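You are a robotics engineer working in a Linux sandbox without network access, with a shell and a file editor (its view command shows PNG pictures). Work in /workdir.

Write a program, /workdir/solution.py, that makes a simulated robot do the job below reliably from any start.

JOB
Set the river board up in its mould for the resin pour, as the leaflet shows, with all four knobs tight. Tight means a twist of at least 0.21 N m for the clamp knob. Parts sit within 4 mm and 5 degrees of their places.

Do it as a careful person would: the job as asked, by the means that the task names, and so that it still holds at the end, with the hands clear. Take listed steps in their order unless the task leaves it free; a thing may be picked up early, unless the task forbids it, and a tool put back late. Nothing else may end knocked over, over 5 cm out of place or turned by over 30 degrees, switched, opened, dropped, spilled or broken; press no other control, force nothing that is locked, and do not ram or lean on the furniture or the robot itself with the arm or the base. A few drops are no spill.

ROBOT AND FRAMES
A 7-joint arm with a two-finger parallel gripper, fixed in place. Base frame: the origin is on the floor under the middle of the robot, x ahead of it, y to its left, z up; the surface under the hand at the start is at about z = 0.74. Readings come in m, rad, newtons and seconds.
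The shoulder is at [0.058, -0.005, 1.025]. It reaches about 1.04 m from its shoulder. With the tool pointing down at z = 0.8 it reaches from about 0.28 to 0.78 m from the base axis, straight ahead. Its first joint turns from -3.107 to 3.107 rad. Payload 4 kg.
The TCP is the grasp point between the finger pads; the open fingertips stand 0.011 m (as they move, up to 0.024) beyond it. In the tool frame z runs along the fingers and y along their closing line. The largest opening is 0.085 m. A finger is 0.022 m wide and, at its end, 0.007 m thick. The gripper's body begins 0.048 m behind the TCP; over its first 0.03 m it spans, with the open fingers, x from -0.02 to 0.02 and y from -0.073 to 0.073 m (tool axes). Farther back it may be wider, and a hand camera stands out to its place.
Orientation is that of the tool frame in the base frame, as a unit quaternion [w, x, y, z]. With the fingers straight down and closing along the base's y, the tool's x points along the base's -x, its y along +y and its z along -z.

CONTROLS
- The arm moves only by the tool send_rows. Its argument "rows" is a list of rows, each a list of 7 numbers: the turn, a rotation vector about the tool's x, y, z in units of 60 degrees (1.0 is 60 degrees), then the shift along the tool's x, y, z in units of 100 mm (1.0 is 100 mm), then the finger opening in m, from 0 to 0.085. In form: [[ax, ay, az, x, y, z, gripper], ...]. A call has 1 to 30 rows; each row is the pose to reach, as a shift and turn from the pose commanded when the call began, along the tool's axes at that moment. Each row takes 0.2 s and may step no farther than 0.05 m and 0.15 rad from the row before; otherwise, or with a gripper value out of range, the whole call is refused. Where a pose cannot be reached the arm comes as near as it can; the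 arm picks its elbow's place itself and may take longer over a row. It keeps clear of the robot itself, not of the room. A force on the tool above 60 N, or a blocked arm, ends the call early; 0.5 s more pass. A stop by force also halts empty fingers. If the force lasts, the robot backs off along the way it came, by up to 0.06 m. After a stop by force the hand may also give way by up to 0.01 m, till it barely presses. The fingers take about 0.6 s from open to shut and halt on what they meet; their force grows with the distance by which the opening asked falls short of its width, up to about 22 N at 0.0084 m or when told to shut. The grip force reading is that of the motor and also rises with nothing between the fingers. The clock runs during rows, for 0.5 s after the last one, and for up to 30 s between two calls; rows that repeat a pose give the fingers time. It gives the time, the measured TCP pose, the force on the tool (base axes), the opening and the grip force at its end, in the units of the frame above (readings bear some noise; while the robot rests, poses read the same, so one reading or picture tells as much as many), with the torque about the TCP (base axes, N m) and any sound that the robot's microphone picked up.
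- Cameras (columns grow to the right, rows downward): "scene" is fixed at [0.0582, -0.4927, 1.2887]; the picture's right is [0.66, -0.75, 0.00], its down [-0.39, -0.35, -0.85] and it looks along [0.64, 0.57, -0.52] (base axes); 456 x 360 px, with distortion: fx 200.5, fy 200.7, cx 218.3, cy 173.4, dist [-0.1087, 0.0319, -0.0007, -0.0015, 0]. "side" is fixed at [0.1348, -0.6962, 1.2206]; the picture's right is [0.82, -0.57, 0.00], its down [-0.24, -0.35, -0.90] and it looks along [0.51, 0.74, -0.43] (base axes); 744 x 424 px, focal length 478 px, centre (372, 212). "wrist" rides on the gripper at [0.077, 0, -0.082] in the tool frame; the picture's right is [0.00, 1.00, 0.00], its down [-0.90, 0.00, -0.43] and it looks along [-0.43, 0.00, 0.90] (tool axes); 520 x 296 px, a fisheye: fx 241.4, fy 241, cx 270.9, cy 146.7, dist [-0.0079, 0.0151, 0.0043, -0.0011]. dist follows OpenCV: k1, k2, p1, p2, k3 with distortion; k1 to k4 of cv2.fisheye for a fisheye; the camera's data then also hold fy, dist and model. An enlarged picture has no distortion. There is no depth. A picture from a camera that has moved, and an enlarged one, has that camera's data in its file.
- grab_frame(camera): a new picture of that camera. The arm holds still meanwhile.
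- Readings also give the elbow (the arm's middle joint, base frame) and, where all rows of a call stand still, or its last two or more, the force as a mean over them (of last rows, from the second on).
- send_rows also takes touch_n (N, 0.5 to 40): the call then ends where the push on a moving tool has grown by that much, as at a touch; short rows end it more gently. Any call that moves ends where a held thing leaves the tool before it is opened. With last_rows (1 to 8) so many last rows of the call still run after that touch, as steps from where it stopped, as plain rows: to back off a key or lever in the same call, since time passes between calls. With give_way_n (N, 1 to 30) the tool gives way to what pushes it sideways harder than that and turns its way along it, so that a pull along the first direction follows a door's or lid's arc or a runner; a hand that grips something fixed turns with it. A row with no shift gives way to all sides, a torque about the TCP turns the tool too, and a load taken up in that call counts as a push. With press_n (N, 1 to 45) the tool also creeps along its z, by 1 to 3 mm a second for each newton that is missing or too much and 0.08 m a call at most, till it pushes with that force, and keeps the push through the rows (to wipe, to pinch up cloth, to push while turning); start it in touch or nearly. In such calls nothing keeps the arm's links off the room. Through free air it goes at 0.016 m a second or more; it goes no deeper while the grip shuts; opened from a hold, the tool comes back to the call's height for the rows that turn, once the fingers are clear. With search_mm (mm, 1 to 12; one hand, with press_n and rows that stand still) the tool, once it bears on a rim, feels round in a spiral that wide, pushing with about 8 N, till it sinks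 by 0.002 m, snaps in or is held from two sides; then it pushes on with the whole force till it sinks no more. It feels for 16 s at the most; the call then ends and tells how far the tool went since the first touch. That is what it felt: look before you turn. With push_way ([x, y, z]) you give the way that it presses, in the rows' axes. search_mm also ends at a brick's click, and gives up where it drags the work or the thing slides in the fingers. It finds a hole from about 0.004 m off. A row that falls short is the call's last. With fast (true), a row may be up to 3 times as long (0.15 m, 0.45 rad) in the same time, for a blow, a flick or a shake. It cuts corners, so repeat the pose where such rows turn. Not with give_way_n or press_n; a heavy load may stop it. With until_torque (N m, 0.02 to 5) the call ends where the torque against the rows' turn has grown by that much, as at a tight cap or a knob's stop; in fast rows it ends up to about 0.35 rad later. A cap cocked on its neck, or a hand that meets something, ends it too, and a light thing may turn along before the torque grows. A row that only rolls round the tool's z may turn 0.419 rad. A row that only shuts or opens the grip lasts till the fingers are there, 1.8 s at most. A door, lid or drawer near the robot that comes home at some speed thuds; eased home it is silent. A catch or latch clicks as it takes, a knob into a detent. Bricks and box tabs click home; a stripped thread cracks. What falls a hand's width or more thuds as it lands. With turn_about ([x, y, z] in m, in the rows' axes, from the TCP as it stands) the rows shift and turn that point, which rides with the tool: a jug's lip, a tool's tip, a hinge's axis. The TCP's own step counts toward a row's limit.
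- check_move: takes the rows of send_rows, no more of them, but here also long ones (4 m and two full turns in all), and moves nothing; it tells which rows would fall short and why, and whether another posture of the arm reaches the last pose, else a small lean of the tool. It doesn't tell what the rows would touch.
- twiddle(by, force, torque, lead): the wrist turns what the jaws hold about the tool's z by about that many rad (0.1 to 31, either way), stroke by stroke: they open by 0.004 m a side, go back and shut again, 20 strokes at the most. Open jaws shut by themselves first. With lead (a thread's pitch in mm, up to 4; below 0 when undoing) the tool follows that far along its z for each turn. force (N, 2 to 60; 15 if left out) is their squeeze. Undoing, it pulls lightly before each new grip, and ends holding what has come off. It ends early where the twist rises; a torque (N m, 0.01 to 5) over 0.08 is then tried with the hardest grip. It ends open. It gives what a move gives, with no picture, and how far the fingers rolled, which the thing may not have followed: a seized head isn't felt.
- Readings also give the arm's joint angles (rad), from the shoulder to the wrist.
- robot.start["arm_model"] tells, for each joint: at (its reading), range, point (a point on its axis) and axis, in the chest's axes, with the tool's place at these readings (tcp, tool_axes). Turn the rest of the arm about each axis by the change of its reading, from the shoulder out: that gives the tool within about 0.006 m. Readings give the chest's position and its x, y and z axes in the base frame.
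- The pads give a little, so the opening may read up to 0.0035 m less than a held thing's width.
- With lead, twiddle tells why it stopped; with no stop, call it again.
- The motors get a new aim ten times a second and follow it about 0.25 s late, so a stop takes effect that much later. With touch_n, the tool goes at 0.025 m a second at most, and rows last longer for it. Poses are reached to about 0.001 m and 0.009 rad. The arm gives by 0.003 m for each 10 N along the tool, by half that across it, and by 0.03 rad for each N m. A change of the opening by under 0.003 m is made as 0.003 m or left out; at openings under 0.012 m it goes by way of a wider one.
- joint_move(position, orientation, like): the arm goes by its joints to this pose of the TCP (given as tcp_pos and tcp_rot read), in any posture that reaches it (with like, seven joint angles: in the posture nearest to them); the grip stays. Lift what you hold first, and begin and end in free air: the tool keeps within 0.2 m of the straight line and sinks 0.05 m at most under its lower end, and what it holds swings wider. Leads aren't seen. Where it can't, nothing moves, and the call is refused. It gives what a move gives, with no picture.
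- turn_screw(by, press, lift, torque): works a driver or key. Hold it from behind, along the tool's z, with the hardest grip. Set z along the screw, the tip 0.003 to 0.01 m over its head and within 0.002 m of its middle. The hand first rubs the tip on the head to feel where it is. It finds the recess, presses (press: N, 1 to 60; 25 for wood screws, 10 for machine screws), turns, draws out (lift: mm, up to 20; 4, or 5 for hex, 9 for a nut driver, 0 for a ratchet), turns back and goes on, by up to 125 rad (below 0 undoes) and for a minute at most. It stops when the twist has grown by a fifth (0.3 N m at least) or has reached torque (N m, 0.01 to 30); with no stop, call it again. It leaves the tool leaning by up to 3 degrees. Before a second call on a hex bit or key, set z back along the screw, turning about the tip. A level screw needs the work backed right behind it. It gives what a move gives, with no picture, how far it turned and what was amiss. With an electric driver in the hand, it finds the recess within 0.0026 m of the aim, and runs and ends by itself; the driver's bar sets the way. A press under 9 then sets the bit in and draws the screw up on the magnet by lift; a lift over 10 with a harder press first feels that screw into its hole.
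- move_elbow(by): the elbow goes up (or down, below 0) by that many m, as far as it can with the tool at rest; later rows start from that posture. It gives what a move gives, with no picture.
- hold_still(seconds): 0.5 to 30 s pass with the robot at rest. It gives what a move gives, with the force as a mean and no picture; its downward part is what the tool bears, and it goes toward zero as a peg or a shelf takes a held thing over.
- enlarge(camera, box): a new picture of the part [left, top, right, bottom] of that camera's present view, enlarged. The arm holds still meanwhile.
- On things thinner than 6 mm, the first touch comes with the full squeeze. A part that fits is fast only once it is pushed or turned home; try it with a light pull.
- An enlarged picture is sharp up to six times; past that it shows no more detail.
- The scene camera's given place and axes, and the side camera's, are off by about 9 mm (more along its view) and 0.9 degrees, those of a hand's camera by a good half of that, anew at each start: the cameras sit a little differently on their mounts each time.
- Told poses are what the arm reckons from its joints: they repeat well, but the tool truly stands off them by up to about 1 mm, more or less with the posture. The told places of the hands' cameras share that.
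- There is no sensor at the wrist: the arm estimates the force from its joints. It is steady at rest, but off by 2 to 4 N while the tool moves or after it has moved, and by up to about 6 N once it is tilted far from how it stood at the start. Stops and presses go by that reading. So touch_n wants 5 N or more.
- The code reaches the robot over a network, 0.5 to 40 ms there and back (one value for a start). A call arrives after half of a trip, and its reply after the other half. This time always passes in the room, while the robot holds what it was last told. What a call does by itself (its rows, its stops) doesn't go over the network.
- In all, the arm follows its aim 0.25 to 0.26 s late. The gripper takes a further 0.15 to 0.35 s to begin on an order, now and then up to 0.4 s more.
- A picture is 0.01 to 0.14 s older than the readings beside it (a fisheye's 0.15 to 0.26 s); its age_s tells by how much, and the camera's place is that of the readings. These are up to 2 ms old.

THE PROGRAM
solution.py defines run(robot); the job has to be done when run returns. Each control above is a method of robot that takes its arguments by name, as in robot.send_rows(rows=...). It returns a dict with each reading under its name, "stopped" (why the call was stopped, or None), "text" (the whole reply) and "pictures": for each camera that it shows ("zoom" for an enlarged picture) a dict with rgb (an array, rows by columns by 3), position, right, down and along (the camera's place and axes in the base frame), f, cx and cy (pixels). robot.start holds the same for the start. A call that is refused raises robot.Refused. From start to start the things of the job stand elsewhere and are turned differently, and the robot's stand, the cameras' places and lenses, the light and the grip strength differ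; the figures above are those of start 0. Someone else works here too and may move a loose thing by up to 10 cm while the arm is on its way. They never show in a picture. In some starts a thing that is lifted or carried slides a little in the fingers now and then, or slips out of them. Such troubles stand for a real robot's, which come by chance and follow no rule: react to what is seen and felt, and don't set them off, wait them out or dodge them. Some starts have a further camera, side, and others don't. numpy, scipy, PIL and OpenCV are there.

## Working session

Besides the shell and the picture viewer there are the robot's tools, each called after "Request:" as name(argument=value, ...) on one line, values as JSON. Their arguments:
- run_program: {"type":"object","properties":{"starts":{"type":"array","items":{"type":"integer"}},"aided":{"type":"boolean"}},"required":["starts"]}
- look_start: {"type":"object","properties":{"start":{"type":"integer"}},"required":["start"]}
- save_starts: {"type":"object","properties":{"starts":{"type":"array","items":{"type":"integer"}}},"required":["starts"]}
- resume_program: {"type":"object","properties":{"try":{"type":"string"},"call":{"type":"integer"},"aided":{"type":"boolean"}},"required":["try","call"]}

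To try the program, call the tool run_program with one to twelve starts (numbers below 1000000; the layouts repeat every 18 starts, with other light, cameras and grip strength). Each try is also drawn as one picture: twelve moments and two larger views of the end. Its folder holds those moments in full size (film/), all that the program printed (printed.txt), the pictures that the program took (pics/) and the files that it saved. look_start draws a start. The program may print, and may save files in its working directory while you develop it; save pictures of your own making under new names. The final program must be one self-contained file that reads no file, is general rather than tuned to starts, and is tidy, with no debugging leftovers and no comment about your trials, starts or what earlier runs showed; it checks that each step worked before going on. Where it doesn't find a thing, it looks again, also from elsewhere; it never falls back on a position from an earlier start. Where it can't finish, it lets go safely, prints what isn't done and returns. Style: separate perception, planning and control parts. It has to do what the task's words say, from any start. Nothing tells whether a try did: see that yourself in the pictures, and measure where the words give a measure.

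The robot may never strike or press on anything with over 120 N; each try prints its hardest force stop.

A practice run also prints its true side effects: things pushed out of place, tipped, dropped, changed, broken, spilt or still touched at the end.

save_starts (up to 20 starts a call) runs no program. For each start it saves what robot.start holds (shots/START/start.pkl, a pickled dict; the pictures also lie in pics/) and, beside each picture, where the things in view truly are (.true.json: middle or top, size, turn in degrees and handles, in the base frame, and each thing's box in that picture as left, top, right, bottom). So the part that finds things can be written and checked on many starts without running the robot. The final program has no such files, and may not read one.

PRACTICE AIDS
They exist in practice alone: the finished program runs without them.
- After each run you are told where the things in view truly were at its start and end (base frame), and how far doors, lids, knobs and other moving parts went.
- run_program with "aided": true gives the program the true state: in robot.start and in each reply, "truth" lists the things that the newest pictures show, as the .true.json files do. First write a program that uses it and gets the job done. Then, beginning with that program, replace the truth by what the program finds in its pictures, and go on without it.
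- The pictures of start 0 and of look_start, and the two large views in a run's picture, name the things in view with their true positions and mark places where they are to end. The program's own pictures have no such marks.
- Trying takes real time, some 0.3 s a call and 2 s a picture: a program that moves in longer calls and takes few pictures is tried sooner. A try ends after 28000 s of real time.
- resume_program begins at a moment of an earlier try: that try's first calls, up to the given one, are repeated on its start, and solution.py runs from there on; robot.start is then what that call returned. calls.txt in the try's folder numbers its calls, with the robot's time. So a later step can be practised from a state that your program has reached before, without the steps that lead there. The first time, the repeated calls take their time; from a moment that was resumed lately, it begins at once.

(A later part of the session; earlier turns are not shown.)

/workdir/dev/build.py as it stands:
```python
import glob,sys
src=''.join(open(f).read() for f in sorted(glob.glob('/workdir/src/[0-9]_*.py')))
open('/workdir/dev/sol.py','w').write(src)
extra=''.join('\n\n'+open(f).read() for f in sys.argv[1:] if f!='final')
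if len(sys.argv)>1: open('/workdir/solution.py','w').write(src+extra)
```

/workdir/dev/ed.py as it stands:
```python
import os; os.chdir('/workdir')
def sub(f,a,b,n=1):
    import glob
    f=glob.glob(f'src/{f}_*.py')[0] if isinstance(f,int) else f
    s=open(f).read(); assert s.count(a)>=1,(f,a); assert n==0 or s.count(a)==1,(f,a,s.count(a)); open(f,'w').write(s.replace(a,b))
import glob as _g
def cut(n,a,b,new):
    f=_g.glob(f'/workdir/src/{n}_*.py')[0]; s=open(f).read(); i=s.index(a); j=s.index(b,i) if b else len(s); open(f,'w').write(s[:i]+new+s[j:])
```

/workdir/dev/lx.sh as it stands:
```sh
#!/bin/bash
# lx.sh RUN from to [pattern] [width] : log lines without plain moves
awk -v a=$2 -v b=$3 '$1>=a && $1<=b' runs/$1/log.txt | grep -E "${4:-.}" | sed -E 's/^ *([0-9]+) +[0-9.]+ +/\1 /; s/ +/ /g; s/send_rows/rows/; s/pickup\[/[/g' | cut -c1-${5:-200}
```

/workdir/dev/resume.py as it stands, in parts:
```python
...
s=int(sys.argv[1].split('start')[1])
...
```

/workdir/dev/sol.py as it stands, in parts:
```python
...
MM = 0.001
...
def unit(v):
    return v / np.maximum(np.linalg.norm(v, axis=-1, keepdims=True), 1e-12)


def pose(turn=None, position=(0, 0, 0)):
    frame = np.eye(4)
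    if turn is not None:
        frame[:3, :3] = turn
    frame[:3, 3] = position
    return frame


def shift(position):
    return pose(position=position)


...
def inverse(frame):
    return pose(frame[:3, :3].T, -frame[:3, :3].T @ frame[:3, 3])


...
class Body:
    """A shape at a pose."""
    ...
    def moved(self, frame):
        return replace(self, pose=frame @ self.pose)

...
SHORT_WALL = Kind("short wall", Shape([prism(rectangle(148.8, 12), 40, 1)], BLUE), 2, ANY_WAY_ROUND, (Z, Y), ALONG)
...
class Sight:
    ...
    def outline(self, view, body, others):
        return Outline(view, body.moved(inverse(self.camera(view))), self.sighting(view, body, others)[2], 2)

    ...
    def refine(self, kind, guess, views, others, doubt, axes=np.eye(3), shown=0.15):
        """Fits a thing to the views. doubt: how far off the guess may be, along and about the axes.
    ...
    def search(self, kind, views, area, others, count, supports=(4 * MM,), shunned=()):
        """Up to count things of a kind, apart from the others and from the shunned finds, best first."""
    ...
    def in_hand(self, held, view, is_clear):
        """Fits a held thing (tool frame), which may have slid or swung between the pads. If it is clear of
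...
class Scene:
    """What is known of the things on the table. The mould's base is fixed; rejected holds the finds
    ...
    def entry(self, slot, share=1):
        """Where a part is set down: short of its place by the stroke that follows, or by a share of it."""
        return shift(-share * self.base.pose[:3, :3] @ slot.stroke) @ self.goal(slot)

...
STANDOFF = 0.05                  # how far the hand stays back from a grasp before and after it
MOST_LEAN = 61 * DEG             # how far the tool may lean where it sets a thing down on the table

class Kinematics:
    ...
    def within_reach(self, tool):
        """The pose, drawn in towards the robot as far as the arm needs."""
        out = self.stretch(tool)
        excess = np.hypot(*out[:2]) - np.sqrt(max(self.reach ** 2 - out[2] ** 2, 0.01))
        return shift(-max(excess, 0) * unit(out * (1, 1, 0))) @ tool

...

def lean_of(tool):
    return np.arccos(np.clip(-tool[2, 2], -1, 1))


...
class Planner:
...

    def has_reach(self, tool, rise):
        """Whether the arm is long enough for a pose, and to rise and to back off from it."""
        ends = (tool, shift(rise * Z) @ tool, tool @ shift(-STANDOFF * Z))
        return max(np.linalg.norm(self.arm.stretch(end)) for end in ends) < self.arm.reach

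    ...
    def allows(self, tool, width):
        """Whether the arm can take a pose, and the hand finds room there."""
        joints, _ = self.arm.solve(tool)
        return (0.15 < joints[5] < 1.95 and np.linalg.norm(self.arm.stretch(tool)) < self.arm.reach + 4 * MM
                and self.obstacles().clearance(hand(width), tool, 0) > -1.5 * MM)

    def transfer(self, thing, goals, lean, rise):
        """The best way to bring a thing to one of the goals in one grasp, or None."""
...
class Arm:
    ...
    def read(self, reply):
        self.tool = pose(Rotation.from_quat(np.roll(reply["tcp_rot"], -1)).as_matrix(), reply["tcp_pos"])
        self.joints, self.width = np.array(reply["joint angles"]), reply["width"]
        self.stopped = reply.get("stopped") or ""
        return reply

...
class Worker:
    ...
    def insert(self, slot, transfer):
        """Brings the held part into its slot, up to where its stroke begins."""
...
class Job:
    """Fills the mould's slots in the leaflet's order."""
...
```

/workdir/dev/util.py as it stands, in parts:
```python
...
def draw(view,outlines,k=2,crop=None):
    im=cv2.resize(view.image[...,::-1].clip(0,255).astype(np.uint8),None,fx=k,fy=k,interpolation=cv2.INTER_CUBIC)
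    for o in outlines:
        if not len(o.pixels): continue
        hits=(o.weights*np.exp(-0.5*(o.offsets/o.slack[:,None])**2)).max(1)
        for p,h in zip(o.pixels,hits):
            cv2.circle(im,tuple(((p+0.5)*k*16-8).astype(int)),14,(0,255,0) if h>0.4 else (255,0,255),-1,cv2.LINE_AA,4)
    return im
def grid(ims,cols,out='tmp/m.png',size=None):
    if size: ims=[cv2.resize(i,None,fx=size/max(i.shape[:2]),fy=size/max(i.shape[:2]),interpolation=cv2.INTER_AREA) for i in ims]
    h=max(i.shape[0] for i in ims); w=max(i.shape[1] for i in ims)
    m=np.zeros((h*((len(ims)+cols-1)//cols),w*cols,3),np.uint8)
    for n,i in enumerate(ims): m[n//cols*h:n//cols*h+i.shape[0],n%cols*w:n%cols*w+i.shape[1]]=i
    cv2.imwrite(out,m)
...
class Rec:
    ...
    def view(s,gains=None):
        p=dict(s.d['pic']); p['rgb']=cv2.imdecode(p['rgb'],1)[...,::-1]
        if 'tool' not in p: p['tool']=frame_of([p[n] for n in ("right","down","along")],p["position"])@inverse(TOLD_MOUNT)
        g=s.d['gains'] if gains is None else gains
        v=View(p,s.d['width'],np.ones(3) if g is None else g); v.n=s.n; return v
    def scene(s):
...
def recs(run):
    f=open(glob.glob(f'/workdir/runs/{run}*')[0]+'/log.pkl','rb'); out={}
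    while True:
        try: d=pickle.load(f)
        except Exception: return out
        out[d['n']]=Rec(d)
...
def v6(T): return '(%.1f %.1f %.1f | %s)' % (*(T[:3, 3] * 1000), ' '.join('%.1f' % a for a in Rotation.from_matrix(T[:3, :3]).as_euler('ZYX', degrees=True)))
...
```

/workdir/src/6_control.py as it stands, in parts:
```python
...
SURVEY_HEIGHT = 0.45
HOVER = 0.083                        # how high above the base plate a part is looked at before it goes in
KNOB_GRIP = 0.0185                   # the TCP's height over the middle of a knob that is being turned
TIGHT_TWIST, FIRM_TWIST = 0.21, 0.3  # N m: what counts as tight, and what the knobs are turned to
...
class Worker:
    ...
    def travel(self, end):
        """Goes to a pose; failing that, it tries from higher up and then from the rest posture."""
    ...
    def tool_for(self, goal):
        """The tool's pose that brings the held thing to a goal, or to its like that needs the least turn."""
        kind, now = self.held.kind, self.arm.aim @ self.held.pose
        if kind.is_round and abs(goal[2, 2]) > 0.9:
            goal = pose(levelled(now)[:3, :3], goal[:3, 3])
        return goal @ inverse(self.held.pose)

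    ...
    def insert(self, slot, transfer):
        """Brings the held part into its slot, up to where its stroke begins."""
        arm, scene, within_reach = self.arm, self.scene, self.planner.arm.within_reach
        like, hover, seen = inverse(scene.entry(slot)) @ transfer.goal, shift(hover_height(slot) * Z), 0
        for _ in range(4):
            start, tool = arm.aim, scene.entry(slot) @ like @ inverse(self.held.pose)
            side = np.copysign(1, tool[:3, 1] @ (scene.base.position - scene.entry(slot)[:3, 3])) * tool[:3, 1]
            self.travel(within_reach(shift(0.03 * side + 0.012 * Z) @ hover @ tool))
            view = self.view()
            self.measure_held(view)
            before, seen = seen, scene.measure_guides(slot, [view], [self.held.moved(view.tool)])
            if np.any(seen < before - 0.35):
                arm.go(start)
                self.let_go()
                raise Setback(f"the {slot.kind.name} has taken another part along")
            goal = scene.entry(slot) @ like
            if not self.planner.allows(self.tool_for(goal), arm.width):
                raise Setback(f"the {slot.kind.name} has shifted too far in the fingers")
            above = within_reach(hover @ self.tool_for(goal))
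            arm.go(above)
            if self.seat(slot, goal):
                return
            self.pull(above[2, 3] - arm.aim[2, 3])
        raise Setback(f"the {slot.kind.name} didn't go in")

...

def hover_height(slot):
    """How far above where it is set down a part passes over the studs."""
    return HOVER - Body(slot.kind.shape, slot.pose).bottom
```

```bash
cd /workdir && grep -v '^ *[0-9]* *[0-9.]* *\. ' runs/037_start3997/log.txt | awk '($1>=273 && $1<=335) || ($1>=436 && $1<=490) || ($1>=686 && $1<=790)' | grep -v 'release\|moved\|guides\|in_hand\|lower\|look_at_mould' | sed 's/  */ /g' | cut -c1-180 | head -70
```

```text
 273 432.6 < find_at slot key[-48. -3.] -> key(627.9 77.8 774.6 | 1.1 0.5 0.1)q0.78
 273 432.6 > fill [slot key[48. 6.]] 
 273 432.6 > inspect [key(424.6 -127.5 752.8 | 33.9 -0.0 90.0)q0.71 0] 
 279 440.4 review [v276 v279] key(424.5 -127.9 752.8 | 34.0 0.0 90.0)q0.85 gone [] 0.2s
 279 440.4 < staging key(424.5 -127.9 752.8 | 34.0 0.0 90.0)q0.85 -> transfer[pickup[(9.3 16.0 0.0 | 150.0 0.0 -90.0) w30.0 b15 o39.0 c4.93] goal(500.0 300.0 792.0 | 150.0 -90.0 0.
 279 440.4 > pick [key(424.5 -127.9 752.8 | 34.0 0.0 90.0)q0.85 pickup[(9.3 16.0 0.0 | 150.0 0.0 -90.0) w30.0 b15 o39.0 c4.93] [v276 v279]] 
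 288 459.3 > set_down [(500.0 300.0 792.0 | 150.0 -90.0 0.0) 0.0400] 
 296 473.8 > inspect [key(500.7 300.9 791.9 | -112.0 -89.6 -97.7)q0.87] 
 304 487.5 review [v301 v304] key(501.5 301.3 792.5 | 83.2 -89.9 66.5)q0.83 gone [] 0.2s
 304 487.5 < staging key(501.5 301.3 792.5 | 83.2 -89.9 66.5)q0.83 -> transfer[pickup[(20.6 0.0 20.6 | 180.0 -45.0 180.0) w20.2 b19 o42.2 c3.79] goal(520.0 340.0 763.0 | -60.0 0.0 
 304 487.5 > pick [key(501.5 301.3 792.5 | 83.2 -89.9 66.5)q0.83 pickup[(20.6 0.0 20.6 | 180.0 -45.0 180.0) w20.2 b19 o42.2 c3.79] [v301 v304]] 
 312 501.6 > set_down [(520.0 340.0 763.0 | -60.0 0.0 0.0) 0.0302] 
 321 516.2 > inspect [key(520.2 339.9 762.7 | -59.9 0.0 0.0)q0.85] 
 328 525.5 review [v325 v328] key(519.4 339.6 763.3 | -60.0 0.0 -0.1)q0.81 gone [] 0.2s
 328 525.5 < transfer key(519.4 339.6 763.3 | -60.0 0.0 -0.1)q0.81 -> transfer[pickup[(-0.0 0.0 19.3 | 180.0 0.0 180.0) w15.1 b20 o37.1 c0.05] goal(635.9 -18.5 774.8 | -179.8 0.0 -
 328 525.5 > pick [key(519.4 339.6 763.3 | -60.0 0.0 -0.1)q0.81 pickup[(-0.0 0.0 19.3 | 180.0 0.0 180.0) w15.1 b20 o37.1 c0.05] [v325 v328]] 
 436 680.4 < find_at slot pad[ 95. -47.] -> pad(582.1 -66.2 789.6 | -90.1 0.0 0.0)q0.76
 436 680.4 > fill [slot pad[-95. -47.]] 
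 436 680.4 > inspect [pad(701.3 -449.2 752.3 | -92.2 -90.0 -172.6)q0.71 0] 
 442 689.6 review [v439 v442] pad(701.7 -449.1 751.7 | 113.1 -90.0 -19.2)q0.80 gone [] 1.3s
 442 689.6 < staging pad(701.7 -449.1 751.7 | 113.1 -90.0 -19.2)q0.80 -> transfer[pickup[(16.4 0.0 -9.5 | 0.0 -60.0 0.0) w23.7 b20 o45.7 c2.55] goal(520.0 300.0 759.9 | 150.0 -90.0
 442 689.6 > pick [pad(701.7 -449.1 751.7 | 113.1 -90.0 -19.2)q0.80 pickup[(16.4 0.0 -9.5 | 0.0 -60.0 0.0) w23.7 b20 o45.7 c2.55] [v439 v442]] 
 450 703.0 > set_down [(520.0 300.0 759.9 | 150.0 -90.0 0.0) 0.0337] 
 458 716.5 > inspect [pad(519.8 299.3 759.4 | -77.0 -89.9 -132.9)q0.70] 
 465 725.6 review [v462 v465] pad(520.6 299.5 760.7 | -127.4 -89.9 -81.9)q0.82 gone [] 0.9s
 465 725.6 < staging pad(520.6 299.5 760.7 | -127.4 -89.9 -81.9)q0.82 -> transfer[pickup[(13.4 0.0 13.4 | 180.0 -45.0 180.0) w23.7 b20 o45.7 c3.79] goal(520.0 300.0 757.9 | -60.0 0
 465 725.6 > pick [pad(520.6 299.5 760.7 | -127.4 -89.9 -81.9)q0.82 pickup[(13.4 0.0 13.4 | 180.0 -45.0 180.0) w23.7 b20 o45.7 c3.79] [v462 v465]] 
 473 740.1 > set_down [(520.0 300.0 757.9 | -60.0 0.0 0.0) 0.0337] 
 482 755.2 > inspect [pad(519.6 299.3 758.5 | -60.0 0.4 0.0)q0.76] 
 489 765.7 review [v486 v489] pad(520.2 299.5 758.0 | -68.3 -0.1 -0.0)q0.79 gone [] 1.4s
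 489 765.7 < transfer pad(520.2 299.5 758.0 | -68.3 -0.1 -0.0)q0.79 -> transfer[pickup[(-0.0 0.0 19.0 | 105.0 0.0 180.0) w23.6 b15 o45.6 c0.32] goal(582.5 124.4 789.8 | -105.1 0.0 
 489 765.7 > pick [pad(520.2 299.5 758.0 | -68.3 -0.1 -0.0)q0.79 pickup[(-0.0 0.0 19.0 | 105.0 0.0 180.0) w23.6 b15 o45.6 c0.32] [v486 v489]] 
 686 1653.7 < find_at slot knob[ 95. -79.] -> knob(550.7 -65.2 829.7 | -90.2 0.2 0.7)q0.77
 686 1653.7 > fill [slot knob[-95. -79.]] 
 686 1653.7 > survey [-4] 
 707 1680.5 review [v689 v692 v695 v698 v701 v704 v707] None gone [] 0.0s
 707 1680.5 < search knob -> [knob(538.6 -452.9 756.8 | -98.1 -90.0 -176.3)q0.55] 14.6s
 707 1680.5 > inspect [knob(538.6 -452.9 756.8 | -98.1 -90.0 -176.3)q0.55 0] 
 713 1702.0 review [v710 v713] knob(539.0 -453.2 755.4 | 122.4 -90.0 -36.5)q0.57 gone [] 1.7s
 713 1702.0 < staging knob(539.0 -453.2 755.4 | 122.4 -90.0 -36.5)q0.57 -> transfer[pickup[(21.4 12.5 14.3 | -150.0 -60.0 180.0) w28.7 b11 o37.7 c5.37] goal(520.0 -340.0 761.0 | -1
 713 1702.0 > pick [knob(539.0 -453.2 755.4 | 122.4 -90.0 -36.5)q0.57 pickup[(21.4 12.5 14.3 | -150.0 -60.0 180.0) w28.7 b11 o37.7 c5.37] [v710 v713]] 
 720 1714.0 ! pick the fingers didn't close on the knob
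 720 1714.0 ! fill the fingers didn't close on the knob
 720 1714.0 > recover [] 
 722 1716.5 > fill [slot knob[-95. -79.]] 
 722 1716.5 > inspect [knob(539.0 -453.2 755.2 | -90.4 -90.0 176.2)q0.57 60] 
 729 1725.3 < search knob -> [knob(552.5 -439.2 754.9 | 150.9 -90.0 -45.2)q0.59] 13.2s
 729 1725.3 review [v726 v729] knob(539.3 -442.0 746.8 | -3.5 0.5 93.5)q0.16 gone [knob(539.3 -442.0 746.8 | -3.5 0.5 93.5)q0.16] 15.6s
 729 1725.3 > inspect [knob(552.5 -439.2 754.9 | 150.9 -90.0 -45.2)q0.59 0] 
 735 1746.4 review [v732 v735] knob(552.4 -439.4 755.1 | 178.2 -90.0 -72.2)q0.67 gone [] 2.1s
 735 1746.4 < staging knob(552.4 -439.4 755.1 | 178.2 -90.0 -72.2)q0.67 -> transfer[pickup[(18.6 0.0 0.0 | 0.0 -90.0 0.0) w29.1 b20 o38.1 c0.06] goal(520.0 -260.0 762.5 | 150.0 -90
 735 1746.4 > pick [knob(552.4 -439.4 755.1 | 178.2 -90.0 -72.2)q0.67 pickup[(18.6 0.0 0.0 | 0.0 -90.0 0.0) w29.1 b20 o38.1 c0.06] [v732 v735]] 
 743 1759.4 > set_down [(520.0 -260.0 762.5 | 150.0 -90.0 0.0) 0.0391] 
 750 1769.1 > inspect [knob(520.6 -260.7 763.0 | -160.3 -89.8 -49.8)q0.69] 
 756 1774.9 review [v753 v756] knob(521.3 -260.6 762.5 | -128.6 -89.9 -81.6)q0.71 gone [] 2.3s
 756 1774.9 < staging knob(521.3 -260.6 762.5 | -128.6 -89.9 -81.6)q0.71 -> transfer[pickup[(16.1 0.0 9.3 | 180.0 -60.0 180.0) w29.1 b21 o51.1 c3.94] goal(520.0 -300.0 761.0 | -120
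 756 1774.9 > pick [knob(521.3 -260.6 762.5 | -128.6 -89.9 -81.6)q0.71 pickup[(16.1 0.0 9.3 | 180.0 -60.0 180.0) w29.1 b21 o51.1 c3.94] [v753 v756]] 
 764 1789.5 > set_down [(520.0 -300.0 761.0 | -120.0 0.0 0.0) 0.0391] 
 772 1802.2 > inspect [knob(520.2 -299.9 760.7 | -119.9 0.4 0.2)q0.86] 
 779 1811.1 review [v776 v779] knob(520.4 -299.3 761.5 | 57.9 0.0 0.0)q0.79 gone [] 1.5s
 779 1811.1 < transfer knob(520.4 -299.3 761.5 | 57.9 0.0 0.0)q0.79 -> transfer[pickup[(-0.0 0.0 18.6 | 150.0 0.0 180.0) w29.0 b12 o51.0 c0.81] goal(550.4 124.0 837.4 | -135.2 0.0 
 779 1811.1 > pick [knob(520.4 -299.3 761.5 | 57.9 0.0 0.0)q0.79 pickup[(-0.0 0.0 18.6 | 150.0 0.0 180.0) w29.0 b12 o51.0 c0.81] [v776 v779]] 
 787 1825.7 > insert [slot knob[-95. -79.] transfer[pickup[(-0.0 0.0 18.6 | 150.0 0.0 180.0) w29.0 b12 o51.0 c0.81] goal(550.4 124.0 837.4 | -135.2 0.0 0.0) o39.0 c0.81]] 
```

```bash
cd /workdir && for r in 4006 4008; do grep -B2 -A14 '! fill' runs/037_start$r/log.txt | grep 'left the tool\|! fill\|< search\|AUDIT\|thud' | sed 's/  */ /g' | cut -c1-210; done; bash dev/lx.sh 037_start3998 167 190 . 170
```

```text
 74 146.6 . send_rows 5 (401.1 512.4 834.3 | -0.1 -0.1 -179.3) w0.0 F [0. 1. 0.1] q [-0.1 1.1 1.1 -1. ] stopped in row 5: the held thing left the tool; the commanded pose is now the measured one 
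 74 146.6 ! fill the long wall slipped out of the fingers
 82 157.3 < search long wall -> [long wall(399.9 512.0 768.9 | -0.2 -0.0 0.0)q0.67] 1.2s
 194 312.5 ! fill the pale slab slipped out of the fingers
 204 328.2 < search pale slab -> [pale slab(400.9 311.8 758.6 | 1.1 -0.0 0.0)q0.79] 1.4s
 226 357.9 ! fill the pale slab slipped out of the fingers
 236 373.6 < search pale slab -> [pale slab(402.4 310.1 758.5 | 1.9 -0.0 0.0)q0.79] 1.4s
 44 99.2 . send_rows 5 (440.6 512.1 839.6 | -1.6 -0.5 -179.4) w0.0 F [ 1. -1.1 -1.9] q [ 0. 1. 1.2 -1. ] stopped in row 5: the held thing left the tool; the commanded pose is now the measured one 
 44 99.2 ! fill the long wall slipped out of the fingers
 52 108.9 < search long wall -> [long wall(440.9 513.6 768.9 | -1.4 -0.0 0.0)q0.63] 
 526 794.6 . send_rows 5 (509.4 -182.8 822.7 | -0.2 0.0 -175.8) w0.0 F [ 1. -0.2 -0.9] q [-0.4 1.6 0.9 0.2] stopped in row 5: the held thing left the tool; the commanded pose is now the measured one 
 526 794.6 ! fill the bar slipped out of the fingers
 534 803.5 < search bar -> [bar(510.3 -173.7 757.6 | 178.0 -0.0 0.0)q0.68] 
167 . rows 5 (580.2 -242.3 838.4 | 0.1 0.2 179.8) w11.9 F [-0.1 0.6 -2.9] q [0.2 1.3 1. 0.6] 
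167 > insert [slot short wall[-131. 0.] transfer[[(0.0 0.0 19.4 | 0.0 0.0 180.0) w12.0 b25 o34.0 c0.00] goal(529.9 261.0 779.9 | 0.4 0.0 0.0) o22.0 c0.00]] 
168 . rows 14 (531.1 230.8 893.4 | 0.5 -0.0 -179.8) w11.9 F [ 0.8 0. -2.8] q [ 0.3 1.5 1.1 -0.3] 
170 < in_hand -> short wall(-1.8 0.0 17.3 | -0.0 -3.1 -180.0)q0.76 
170 moved -1.6 0.0 -1.6 0.0 -3.0 -0.0 0.76
170 guides [0.64 0.73 0.72]
171 . rows 1 (531.5 260.3 879.9 | 0.5 -3.0 -179.9) w11.9 F [ 0.5 -0.3 -2.1] q [ 0.3 1.5 1. -0.4] 
171 > lower [(530.5 260.9 797.3 | 0.6 -3.1 180.0) 0.0400] 
172 . rows 3 (531.4 261.0 841.4 | 0.5 -3.0 -179.9) w11.9 F [ 0.2 0.8 -2.7] q [ 0.2 1.5 0.9 -0.4] 
173 . rows 2 (531.2 260.7 841.4 | 0.5 -3.0 -179.9) w11.9 F [ 0.7 0.2 -3.3] q [ 0.2 1.5 0.9 -0.4] 
174 . rows 16 {'touch_n': 10} (531.4 261.1 832.0 | 0.3 -3.7 -179.9) w11.9 F [-0.4 -0.2 -2.3] q [ 0.2 1.5 0.8 -0.4] stopped in row 7: TOUCH 
174 < lower -> 0.0347 
174 > work_in [(529.6 260.9 780.0 | 0.6 0.0 0.0) 10] 
175 . rows 2 {'press_n': 10, 'search_mm': 3} (533.0 260.1 818.5 | 1.1 -9.5 -179.9) w11.9 F [ 0.2 0.5 -1.3] q [ 0.3 1.7 0.6 -0.4] stopped in row 2: it sank and bears again
177 < in_hand -> short wall(6.3 -0.2 19.3 | -0.3 0.3 180.0)q0.64 
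177 moved 8.1 -0.3 2.0 -0.0 3.4 -0.3 0.64
177 < work_in -> 0.0328 
177 > straighten [] {'at_top': False}
178 . rows 4 {'touch_n': 12} (540.1 261.1 825.5 | 0.9 -1.3 -179.9) w11.9 F [-3.5 -1.3 6.6] q [ 0.2 1.5 0.9 -0.3] 
178 > work_in [(529.6 260.9 780.0 | 0.6 0.0 0.0) 15] 
179 . rows 2 {'press_n': 15, 'search_mm': 3} (537.9 260.9 818.1 | 0.8 -1.3 -179.7) w11.9 F [ 0.3 -0.1 -1.3] q [ 0.2 1.5 0.9 -0.3] stopped in row 2: it sank and bears agai
181 < in_hand -> short wall(-1.0 -0.0 18.0 | 0.1 15.0 179.9)q0.75 
181 moved -7.4 0.2 -1.2 -0.0 14.7 0.4 0.75
181 < work_in -> 0.0398 
181 > straighten [] {'at_top': True}
182 . rows 11 {'touch_n': 12} (548.1 260.8 836.4 | 0.8 15.3 -179.9) w11.9 F [ 0.1 -0.4 -1.9] q [ 0.2 1.1 1.4 -0.3] 
182 > pull [0.0434] 
183 . rows 11 {'touch_n': 7} (548.8 261.3 880.4 | 0.9 15.2 -179.9) w11.9 F [ 0. 0.2 -3. ] q [ 0.2 1. 1.5 -0.3] 
184 . rows 1 (535.1 231.2 892.0 | 1.0 15.2 -179.8) w11.9 F [-0.6 -0.5 -1.6] q [ 0.2 1.1 1.4 -0.3] 
186 < in_hand -> short wall(-1.1 -0.1 17.9 | 0.1 15.1 180.0)q0.87 
186 moved -0.1 -0.1 -0.1 0.0 0.1 0.0 0.87
186 guides [0.53 0.79 0.74]
187 . rows 1 (535.4 261.6 879.2 | 0.4 15.3 -179.8) w11.9 F [-0.4 0. -1.2] q [ 0.2 1.1 1.4 -0.3] 
187 > lower [(535.7 261.2 797.0 | 0.3 15.1 -179.9) 0.0400] 
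188 . rows 3 (535.6 261.6 840.3 | 0.4 15.3 -180.0) w11.9 F [ 1.3 1. -0.9] q [ 0.2 1.1 1.4 -0.3] 
189 . rows 16 {'touch_n': 10} (535.4 261.4 796.7 | 0.5 15.6 -179.9) w11.9 F [-0.3 0. -0.8] q [ 0.1 1.2 1.3 -0.3] stopped in row 16: TOUCH 
189 < lower -> -0.0003 
189 > release [0.0220] 
190 . rows 1 (535.3 261.4 796.6 | 0.3 15.2 179.8) w22.0 F [ 0.3 0. -0.8] q [ 0.1 1.2 1.3 -0.3] 
```

```bash
cd /workdir && cat > tmp/k.py <<'EOF'
import sys; sys.path.insert(0,'dev')
from util import *
ims=[]
for run,n in (('037_start3998',170),('037_start3996',138),('037_start4012',144)):
    R=recs(run); v=R[n].view(); sc=R[n].scene(); h=sc.held
    tight=sc.sight.refine(h.kind,v.tool@h.pose,[v],[],(0.4*MM,0.5*MM,0.7*MM,0.003,0.004,0.012),v.tool[:3,:3])
    new=sc.sight.in_hand(h,v,False).moved(v.tool)
    print(run,tight.quality,new.quality,v6(h.pose),v6(inverse(v.tool)@tight.pose),v6(inverse(v.tool)@new.pose))
    for t in (tight,new):
        o=sc.sight.outline(v,t,[]); im=draw(v,[o],1.6); c=int(o.pixels[:,0].mean()*1.6)
        ims.append(im[:,max(c-110,0):c+110])
grid(ims,6)
EOF
python tmp/k.py
```

```text
037_start3998 0.5994980887502674 0.7628112184052894 (-0.2 0.0 18.9 | 0.0 -0.0 180.0) (-0.1 0.1 19.0 | -0.0 -0.1 -180.0) (-1.8 0.0 17.3 | -0.0 -3.1 -180.0)
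037_start3996 0.6492641404836264 0.8117628687021002 (-0.2 0.0 19.0 | 0.0 -0.1 180.0) (-0.1 0.1 19.0 | 0.0 -0.1 -180.0) (-1.1 0.1 17.2 | 0.1 -2.6 -180.0)
037_start4012 0.6871670401677523 0.8304202970571796 (0.1 0.0 19.1 | 0.0 0.1 180.0) (-0.1 0.1 19.0 | -0.1 0.2 -180.0) (-0.8 0.1 17.7 | -0.1 -0.7 -180.0)
```

View /workdir/tmp/m.png

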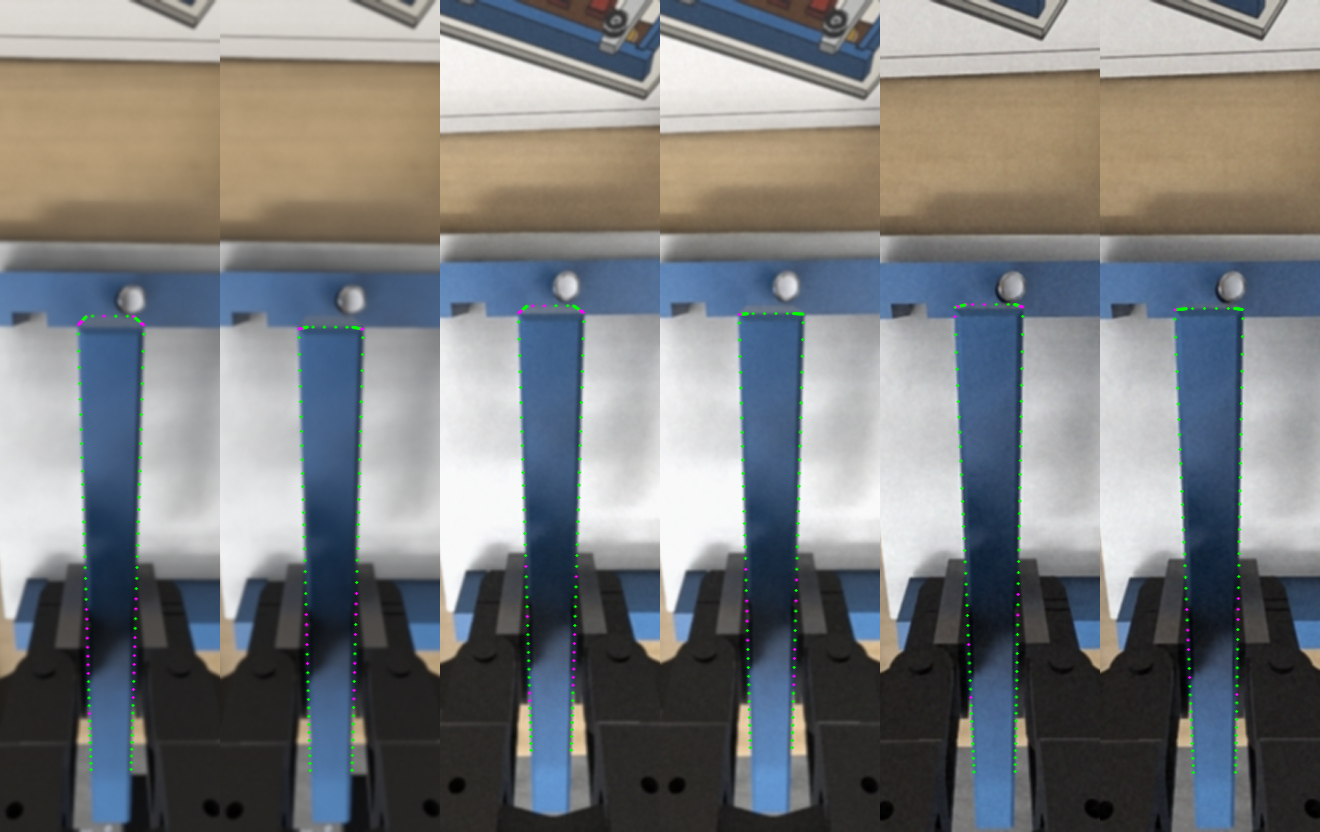

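```bash
cd /workdir && cat > tmp/e8.py <<'EOF'
import sys; sys.path.insert(0,'dev')
from ed import *
sub(5,'''    def has_reach(self, tool, rise):''','''    def lookout(self, slot, tool):
        """Where to look at a held part and its guides before the tool goes down to that pose. A short wall
        is drawn back, so that its end isn't seen against the long wall, which has its colour."""
        inward = self.scene.base.position - self.scene.entry(slot)[:3, 3]
        aside = np.copysign(0.03, tool[:3, 1] @ inward) * tool[:3, 1]
        back = -0.025 * (slot.kind is SHORT_WALL) * unit(tool[:3, 0] * (1, 1, 0))
        return self.arm.within_reach(shift(aside + back + (hover_height(slot) + 0.012) * Z) @ tool)

    def has_reach(self, tool, rise):''')
sub(5,'''def lean_of(tool):''','''def hover_height(slot):
    """How far above where it is set down a part passes over the studs."""
    return HOVER - Body(slot.kind.shape, slot.pose).bottom


def lean_of(tool):''')
sub(5,'''MOST_LEAN = ''','''HOVER = 0.083                    # how high above the base plate a part is carried over the mould
MOST_LEAN = ''')
sub(6,'''HOVER = 0.083                        # how high above the base plate a part is looked at before it goes in
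''','')
cut(6,'''

def hover_height(slot):''',None,'')
sub(6,'''        arm, scene, within_reach = self.arm, self.scene, self.planner.arm.within_reach
        like, hover, seen = inverse(scene.entry(slot)) @ transfer.goal, shift(hover_height(slot) * Z), 0
        for _ in range(4):
            start, tool = arm.aim, scene.entry(slot) @ like @ inverse(self.held.pose)
            side = np.copysign(1, tool[:3, 1] @ (scene.base.position - scene.entry(slot)[:3, 3])) * tool[:3, 1]
            self.travel(within_reach(shift(0.03 * side + 0.012 * Z) @ hover @ tool))
''','''        arm, scene, planner = self.arm, self.scene, self.planner
        like, seen = inverse(scene.entry(slot)) @ transfer.goal, 0
        for _ in range(4):
            start = arm.aim
            self.travel(planner.lookout(slot, scene.entry(slot) @ like @ inverse(self.held.pose)))
''')
sub(6,"if not self.planner.allows(self.tool_for(goal), arm.width):","if not planner.allows(self.tool_for(goal), arm.width):")
sub(6,"above = within_reach(hover @ self.tool_for(goal))","above = planner.arm.within_reach(shift(hover_height(slot) * Z) @ self.tool_for(goal))")
EOF
python tmp/e8.py && tail -c 200 src/6_control.py | cat -A | tail -3; cat > tmp/x_lim.py <<'EOF'
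_es = Scene.empty_slots
Scene.empty_slots = lambda s: _es(s) if len(s.placed) < 4 else []
Job.retighten = lambda s: None
EOF
grep 'fill \[slot short' runs/037_start3996/log.txt runs/037_start3998/log.txt | cut -c1-90; python dev/resume.py 037_start3996 90 tmp/x_lim.py; awk 'length>120{print FILENAME": "FNR}' src/*.py; python - <<'EOF'
import sys; sys.path.insert(0,'/workdir/dev')
from util import *
R=recs('037_start3996'); print([ (n,len(R[n].scene().placed)) for n in sorted(R) if 80<n<100])
EOF
```

```text
        tight = arm.twiddle(1, 1.1 * TIGHT_TWIST)$
        arm.go(kinematics.within_reach(shift(STANDOFF * Z) @ arm.aim), 0.015)$
        return tight$
runs/037_start3996/log.txt:  90  177.2  > fill [slot short wall[131.   0.]] 
runs/037_start3996/log.txt: 121  225.6  > fill [slot short wall[-131.    0.]] 
runs/037_start3998/log.txt:  92  173.8  > fill [slot short wall[131.   0.]] 
runs/037_start3998/log.txt: 132  235.7  > fill [slot short wall[-131.    0.]] 
[(82, 1), (87, 1), (90, 1), (93, 2), (96, 2)]
```

```bash
cd /workdir && python dev/resume.py 037_start3996 91 tmp/x_lim.py && python -c "import solution"
```

```text
(no output)
```

Request:
resume_program(try="037_start3996", call=91)

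```text
start 3996: the program ran to its end; ended at 255 s after 58 calls; force stops 0; side effects: none; picture: runs/038_start3996/film.png
truly, at the start (base frame, m): mould base middle [0.651, 0.084, 0.785], turned -91.0 degrees; long mould wall middle [0.61, 0.515, 0.768], turned -1.0 degrees; short mould wall middle [0.68, -0.238, 0.768], turned -90.0 degrees; hold-down bar middle [0.66, -0.128, 0.756], turned -90.0 degrees; long mould wall middle [0.609, 0.466, 0.768], turned -1.0 degrees; short mould wall middle [0.68, -0.293, 0.768], turned -90.0 degrees; hold-down bar middle [0.66, -0.183, 0.756], turned -90.0 degrees; dark wood slab middle [0.607, 0.404, 0.758], turned -1.0 degrees; pale wood slab middle [0.605, 0.31, 0.758], turned -1.0 degrees; bow-tie key middle [0.489, -0.128, 0.763], turned -90.0 degrees; bow-tie key middle [0.489, -0.183, 0.763], turned -90.0 degrees; bow-tie key middle [0.489, -0.238, 0.763], turned -90.0 degrees; pressure pad middle [0.745, -0.328, 0.758], turned 8.0 degrees; pressure pad middle [0.685, -0.352, 0.758], turned -90.0 degrees; pressure pad middle [0.63, -0.352, 0.758], turned -90.0 degrees; pressure pad middle [0.575, -0.352, 0.758], turned -90.0 degrees
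truly, at the end (base frame, m): mould base middle [0.651, 0.084, 0.785], turned -91.0 degrees; long mould wall middle [0.573, 0.086, 0.78], turned -91.0 degrees; short mould wall middle [0.65, -0.047, 0.78], turned -92.0 degrees; hold-down bar middle [0.66, -0.128, 0.756], turned -90.0 degrees; long mould wall middle [0.731, 0.082, 0.78], turned 89.0 degrees; short mould wall middle [0.655, 0.215, 0.78], turned -91.0 degrees; hold-down bar middle [0.66, -0.183, 0.756], turned -90.0 degrees; dark wood slab middle [0.607, 0.404, 0.758], turned -1.0 degrees; pale wood slab middle [0.605, 0.31, 0.758], turned -1.0 degrees; bow-tie key middle [0.489, -0.128, 0.763], turned -90.0 degrees; bow-tie key middle [0.489, -0.183, 0.763], turned -90.0 degrees; bow-tie key middle [0.489, -0.238, 0.763], turned -90.0 degrees; pressure pad middle [0.745, -0.328, 0.758], turned 8.0 degrees; pressure pad middle [0.685, -0.352, 0.758], turned -90.0 degrees; pressure pad middle [0.63, -0.352, 0.758], turned -90.0 degrees; pressure pad middle [0.575, -0.352, 0.758], turned -90.0 degrees
Not done: placing 2 of the slabs; placing 3 of the keys; placing 4 of the pads; placing 2 of the bars; placing 4 of the knobs; tightening all four knobs.
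placed 4 clock 255 real 94 cpu 8
```

```bash
cd /workdir && python dev/resume.py 037_start3998 93 tmp/x_lim.py && python -c "import solution"
```

```text
(no output)
```

Request:
resume_program(try="037_start3998", call=93)

```text
start 3998: the program ran to its end; ended at 302 s after 81 calls; force stops 0; side effects: none; picture: runs/039_start3998/film.png
truly, at the start (base frame, m): mould base middle [0.53, 0.13, 0.785], turned -90.0 degrees; long mould wall middle [0.478, 0.56, 0.768], turned 2.0 degrees; short mould wall middle [0.764, -0.185, 0.76], turned -12.0 degrees; hold-down bar middle [0.56, -0.078, 0.756], turned -90.0 degrees; long mould wall middle [0.48, 0.511, 0.768], turned 2.0 degrees; short mould wall middle [0.58, -0.243, 0.768], turned -90.0 degrees; hold-down bar middle [0.56, -0.133, 0.756], turned -90.0 degrees; dark wood slab middle [0.482, 0.449, 0.758], turned 2.0 degrees; pale wood slab middle [0.486, 0.355, 0.758], turned 2.0 degrees; bow-tie key middle [0.389, -0.078, 0.763], turned -90.0 degrees; bow-tie key middle [0.389, -0.133, 0.763], turned -90.0 degrees; bow-tie key middle [0.389, -0.188, 0.763], turned -90.0 degrees; pressure pad middle [0.652, -0.336, 0.754], turned 168.0 degrees; pressure pad middle [0.598, -0.321, 0.758], turned -46.0 degrees; pressure pad middle [0.53, -0.302, 0.758], turned -90.0 degrees; pressure pad middle [0.475, -0.302, 0.758], turned -90.0 degrees
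truly, at the end (base frame, m): mould base middle [0.53, 0.13, 0.785], turned -90.0 degrees; long mould wall middle [0.452, 0.13, 0.78], turned -90.0 degrees; short mould wall middle [0.531, 0.0, 0.78], turned 90.0 degrees; hold-down bar middle [0.56, -0.078, 0.756], turned -90.0 degrees; long mould wall middle [0.61, 0.131, 0.78], turned 90.0 degrees; short mould wall middle [0.53, 0.261, 0.78], turned -90.0 degrees; hold-down bar middle [0.56, -0.133, 0.756], turned -90.0 degrees; dark wood slab middle [0.482, 0.449, 0.758], turned 2.0 degrees; pale wood slab middle [0.486, 0.355, 0.758], turned 2.0 degrees; bow-tie key middle [0.389, -0.078, 0.763], turned -90.0 degrees; bow-tie key middle [0.389, -0.133, 0.763], turned -90.0 degrees; bow-tie key middle [0.389, -0.188, 0.763], turned -90.0 degrees; pressure pad middle [0.652, -0.336, 0.754], turned 168.0 degrees; pressure pad middle [0.598, -0.321, 0.758], turned -46.0 degrees; pressure pad middle [0.53, -0.302, 0.758], turned -90.0 degrees; pressure pad middle [0.475, -0.302, 0.758], turned -90.0 degrees
Not done: placing 2 of the slabs; placing 3 of the keys; placing 4 of the pads; placing 2 of the bars; placing 4 of the knobs; tightening all four knobs.
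placed 4 clock 302 real 154 cpu 22
```

```bash
cd /workdir; grep -h 'moved\|guides\|< lower\|work_in\|find_at\|!' runs/038_*/log.txt runs/039_*/log.txt | sed 's/  */ /g' | cut -c1-150
```

```text
 108 199.0 moved -0.5 0.1 -0.1 0.0 -0.0 0.1 0.76
 108 199.0 guides [0.81 0.81 0.68]
 111 205.6 < lower -> -0.0005 
 119 213.4 < find_at slot short wall[131. 0.] -> short wall(650.1 -47.2 780.0 | -1.6 0.0 -0.1)q0.85
 136 235.3 moved -0.2 0.0 0.0 0.0 -0.0 -0.1 0.78
 136 235.3 guides [0.72 0.82 0.58]
 140 243.1 < lower -> 0.0007 
 148 250.4 < find_at slot short wall[-131. 0.] -> short wall(655.1 214.9 780.5 | -1.3 0.1 -0.0)q0.86
 111 203.2 moved -0.2 0.0 0.0 0.0 -0.0 0.1 0.73
 111 203.2 guides [0.81 0.82 0.58]
 115 210.6 < lower -> 0.0008 
 123 218.4 < find_at slot short wall[131. 0.] -> short wall(531.8 -0.8 780.0 | 0.2 0.1 -0.2)q0.84
 161 281.6 moved -0.1 -0.1 0.1 -0.0 -0.0 -0.1 0.71
 161 281.6 guides [0.65 0.79 0.65]
 165 289.5 < lower -> 0.0003 
 173 297.0 < find_at slot short wall[-131. 0.] -> short wall(531.6 260.9 780.2 | 0.3 0.1 0.0)q0.85
```

```bash
cd /workdir && cat > tmp/k.py <<'EOF'
import re,glob,numpy as np,sys
num=r'(-?[\d.]+)'
P=rf'\({num} {num} {num} \| {num} {num} {num}\)'
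for f in sorted(glob.glob('runs/037_*/log.txt')):
    L=open(f).read().splitlines(); out=[]
    for i,l in enumerate(L):
        m=re.search(r'> insert \[slot (%s)'%sys.argv[1],l)
        if not m: continue
        mv=aim=at=low=fin=None
        for k in L[i+1:i+40]:
            if 'moved' in k and mv is None: mv=k.split('moved')[1].split()
            if '> lower' in k and aim is None: aim=np.array(re.search(P,k).groups(),float)
            if "{'touch_n': 10}" in k and at is None: at=np.array(re.search(P,k).groups(),float)
            if '< lower' in k and low is None: low=float(k.split('->')[1].split()[0])*1000
            if 'find_at' in k: fin=np.array(re.search(P,k).groups(),float); break
        g=np.array(re.search('goal'+P,l).groups(),float)
        if aim is None or at is None: continue
        out.append(f"mv({mv[0]},{mv[1]},{mv[2]},p{mv[4]},y{mv[5]},q{mv[6]}) L{low:.0f} lean{aim[4]:.0f} d({at[0]-aim[0]:.1f},{at[1]-aim[1]:.1f},{at[3]-aim[3]:.1f})")
    print(f[14:18],' | '.join(out))
EOF
python tmp/k.py 'long wall'; python tmp/k.py bar
```

```text
3996 mv(-0.0,0.1,0.2,p0.1,y0.1,q0.92) L1 lean0 d(0.5,-0.1,0.0) | mv(0.1,-0.1,0.2,p0.1,y-0.0,q0.89) L51 lean-15 d(-0.5,0.3,0.0)
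3997 mv(0.0,0.1,-0.3,p0.1,y0.0,q0.92) L1 lean0 d(-0.3,0.0,0.3) | mv(-0.3,0.1,-0.2,p0.0,y0.1,q0.92) L1 lean-0 d(-0.1,-0.4,0.0)
3998 mv(-0.1,-0.2,0.0,p0.1,y0.0,q0.84) L52 lean0 d(0.4,1.2,0.1) | mv(-0.4,-0.2,-0.1,p0.1,y-0.0,q0.83) L1 lean-0 d(0.3,-0.1,0.0)
4001 mv(-0.3,-0.1,-0.0,p0.1,y-0.1,q0.87) L52 lean-0 d(-0.3,-0.7,0.1) | mv(-0.1,-0.0,0.0,p0.0,y-0.1,q0.86) L57 lean0 d(0.4,0.1,0.2)
4003 mv(0.1,-0.0,-0.6,p0.3,y0.1,q0.88) L51 lean0 d(0.3,1.2,-0.2) | mv(-0.4,-0.0,-0.8,p0.2,y0.0,q0.88) L57 lean0 d(0.0,0.0,0.0)
4004 mv(-0.1,-0.0,-0.1,p0.1,y-0.0,q0.90) L57 lean-15 d(0.6,0.0,-0.2) | mv(-0.3,0.2,0.1,p0.1,y0.2,q0.87) L57 lean15 d(-0.2,0.5,0.0)
4005 mv(-0.6,0.1,-0.4,p0.1,y-0.1,q0.84) L1 lean30 d(0.3,0.5,0.3) | mv(-0.4,0.0,-0.1,p0.1,y-0.2,q0.89) L1 lean15 d(0.5,0.8,0.2)
4006 mv(-0.2,0.0,5.0,p0.2,y0.0,q0.88) L57 lean0 d(0.3,-0.4,0.1) | mv(-0.0,-0.2,0.1,p0.1,y-0.0,q0.83) L57 lean-0 d(-0.1,0.2,0.2)
4008 mv(-0.3,-0.1,0.2,p0.1,y0.0,q0.83) L58 lean-0 d(-0.3,-0.1,0.0) | mv(0.0,-0.1,0.2,p0.0,y-0.1,q0.82) L57 lean0 d(0.6,-0.1,-0.1)
4009 mv(0.1,0.2,-0.5,p0.0,y0.2,q0.82) L1 lean15 d(0.1,0.1,-0.1) | mv(0.2,-0.0,-0.2,p0.1,y0.1,q0.87) L1 lean0 d(-0.1,-0.1,0.1)
4010 mv(0.4,-0.1,-0.4,p0.0,y-0.0,q0.90) L2 lean0 d(0.3,0.2,0.1) | mv(-0.1,0.2,-0.1,p0.0,y0.1,q0.90) L52 lean0 d(-1.1,0.0,0.1)
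4012 mv(-2.1,-0.0,4.8,p-3.5,y0.1,q0.90) L64 lean-18 d(0.3,2.9,0.4) | mv(0.4,0.0,-0.1,p-0.0,y-0.2,q0.87) L54 lean15 d(0.7,-0.7,0.0)
3996 mv(0.0,-0.2,0.2,p0.0,y0.1,q0.83) L9 lean-0 d(0.2,-0.2,0.1) | mv(0.2,-0.0,0.2,p-0.0,y-0.1,q0.84) L12 lean-0 d(-0.1,0.4,0.2)
3997 mv(-0.1,-0.0,-0.4,p-0.2,y0.1,q0.89) L10 lean-0 d(-0.3,0.6,-0.1) | mv(0.1,0.0,-0.3,p0.0,y-0.1,q0.90) L1 lean0 d(0.2,0.3,0.1)
3998 mv(0.1,-0.0,0.6,p-0.2,y0.0,q0.82) L1 lean-0 d(0.3,0.2,0.1) | mv(-0.2,-0.2,0.1,p0.0,y-0.1,q0.83) L0 lean0 d(0.5,-0.1,0.1)
4001 mv(-0.1,-0.2,0.0,p-0.0,y-0.2,q0.88) L16 lean-0 d(0.4,-0.9,0.1) | mv(-0.1,-0.1,-0.2,p-0.0,y-0.1,q0.79) L-0 lean0 d(0.1,0.1,0.2)
4003 mv(-0.1,-0.1,-0.6,p-0.2,y0.0,q0.84) L0 lean-0 d(0.6,0.1,0.0) | mv(-0.3,-0.1,-1.0,p-0.3,y-0.1,q0.84) L0 lean-0 d(0.6,-0.5,0.0)
4004 mv(-0.8,-0.0,0.6,p-0.1,y-0.1,q0.85) L0 lean0 d(0.2,-0.6,-0.1) | mv(0.3,-0.1,0.4,p-0.1,y-0.0,q0.86) L0 lean-0 d(0.2,-0.2,-0.1)
4005 mv(-0.0,-0.1,-0.5,p-0.0,y-0.0,q0.88) L1 lean0 d(1.1,0.8,0.1) | mv(0.1,-0.1,-0.2,p-0.1,y-0.1,q0.88) L1 lean0 d(0.9,0.3,0.2)
4006 mv(-0.2,-0.2,-0.1,p-0.0,y-0.1,q0.77) L8 lean-0 d(-0.6,0.3,-0.2) | mv(0.2,0.0,2.0,p-0.0,y-0.1,q0.85) L2 lean0 d(0.4,0.1,-0.2)
4008 mv(-0.3,-0.0,0.2,p-0.2,y0.0,q0.85) L10 lean-0 d(0.3,0.4,0.0) | mv(0.0,-0.1,-0.7,p-0.3,y-0.1,q0.87) L10 lean-0 d(0.0,-0.1,0.0)
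4009 mv(0.0,-0.1,2.2,p-0.1,y0.0,q0.73) L17 lean-0 d(-1.1,0.5,0.0) | mv(0.4,-0.1,0.0,p-0.1,y-0.0,q0.82) L0 lean-0 d(0.2,-0.9,-0.1)
4010 mv(0.1,0.1,0.3,p-0.2,y-0.1,q0.81) L1 lean-0 d(-0.7,0.5,0.1) | mv(-0.0,0.0,-0.1,p-0.1,y-0.1,q0.81) L16 lean-0 d(0.2,0.0,0.1)
4012 mv(-0.1,-0.0,0.5,p-0.0,y-0.1,q0.87) L12 lean-0 d(0.5,0.0,-0.1) | mv(-0.2,-0.0,0.4,p-0.0,y-0.1,q0.85) L14 lean-0 d(0.3,-0.2,0.1)
```

```bash
cd /workdir && python dev/build.py dev/hook.py && python -c "import solution" && rm -rf tmp/src_040 && cp -r src tmp/src_040; python -c "print([(s,s%18) for s in (7005,7006,7008,7013,7017,7019,7021,7029,7032,7033,7034,7036)])"
```

```text
[(7005, 3), (7006, 4), (7008, 6), (7013, 11), (7017, 15), (7019, 17), (7021, 1), (7029, 9), (7032, 12), (7033, 13), (7034, 14), (7036, 16)]
```

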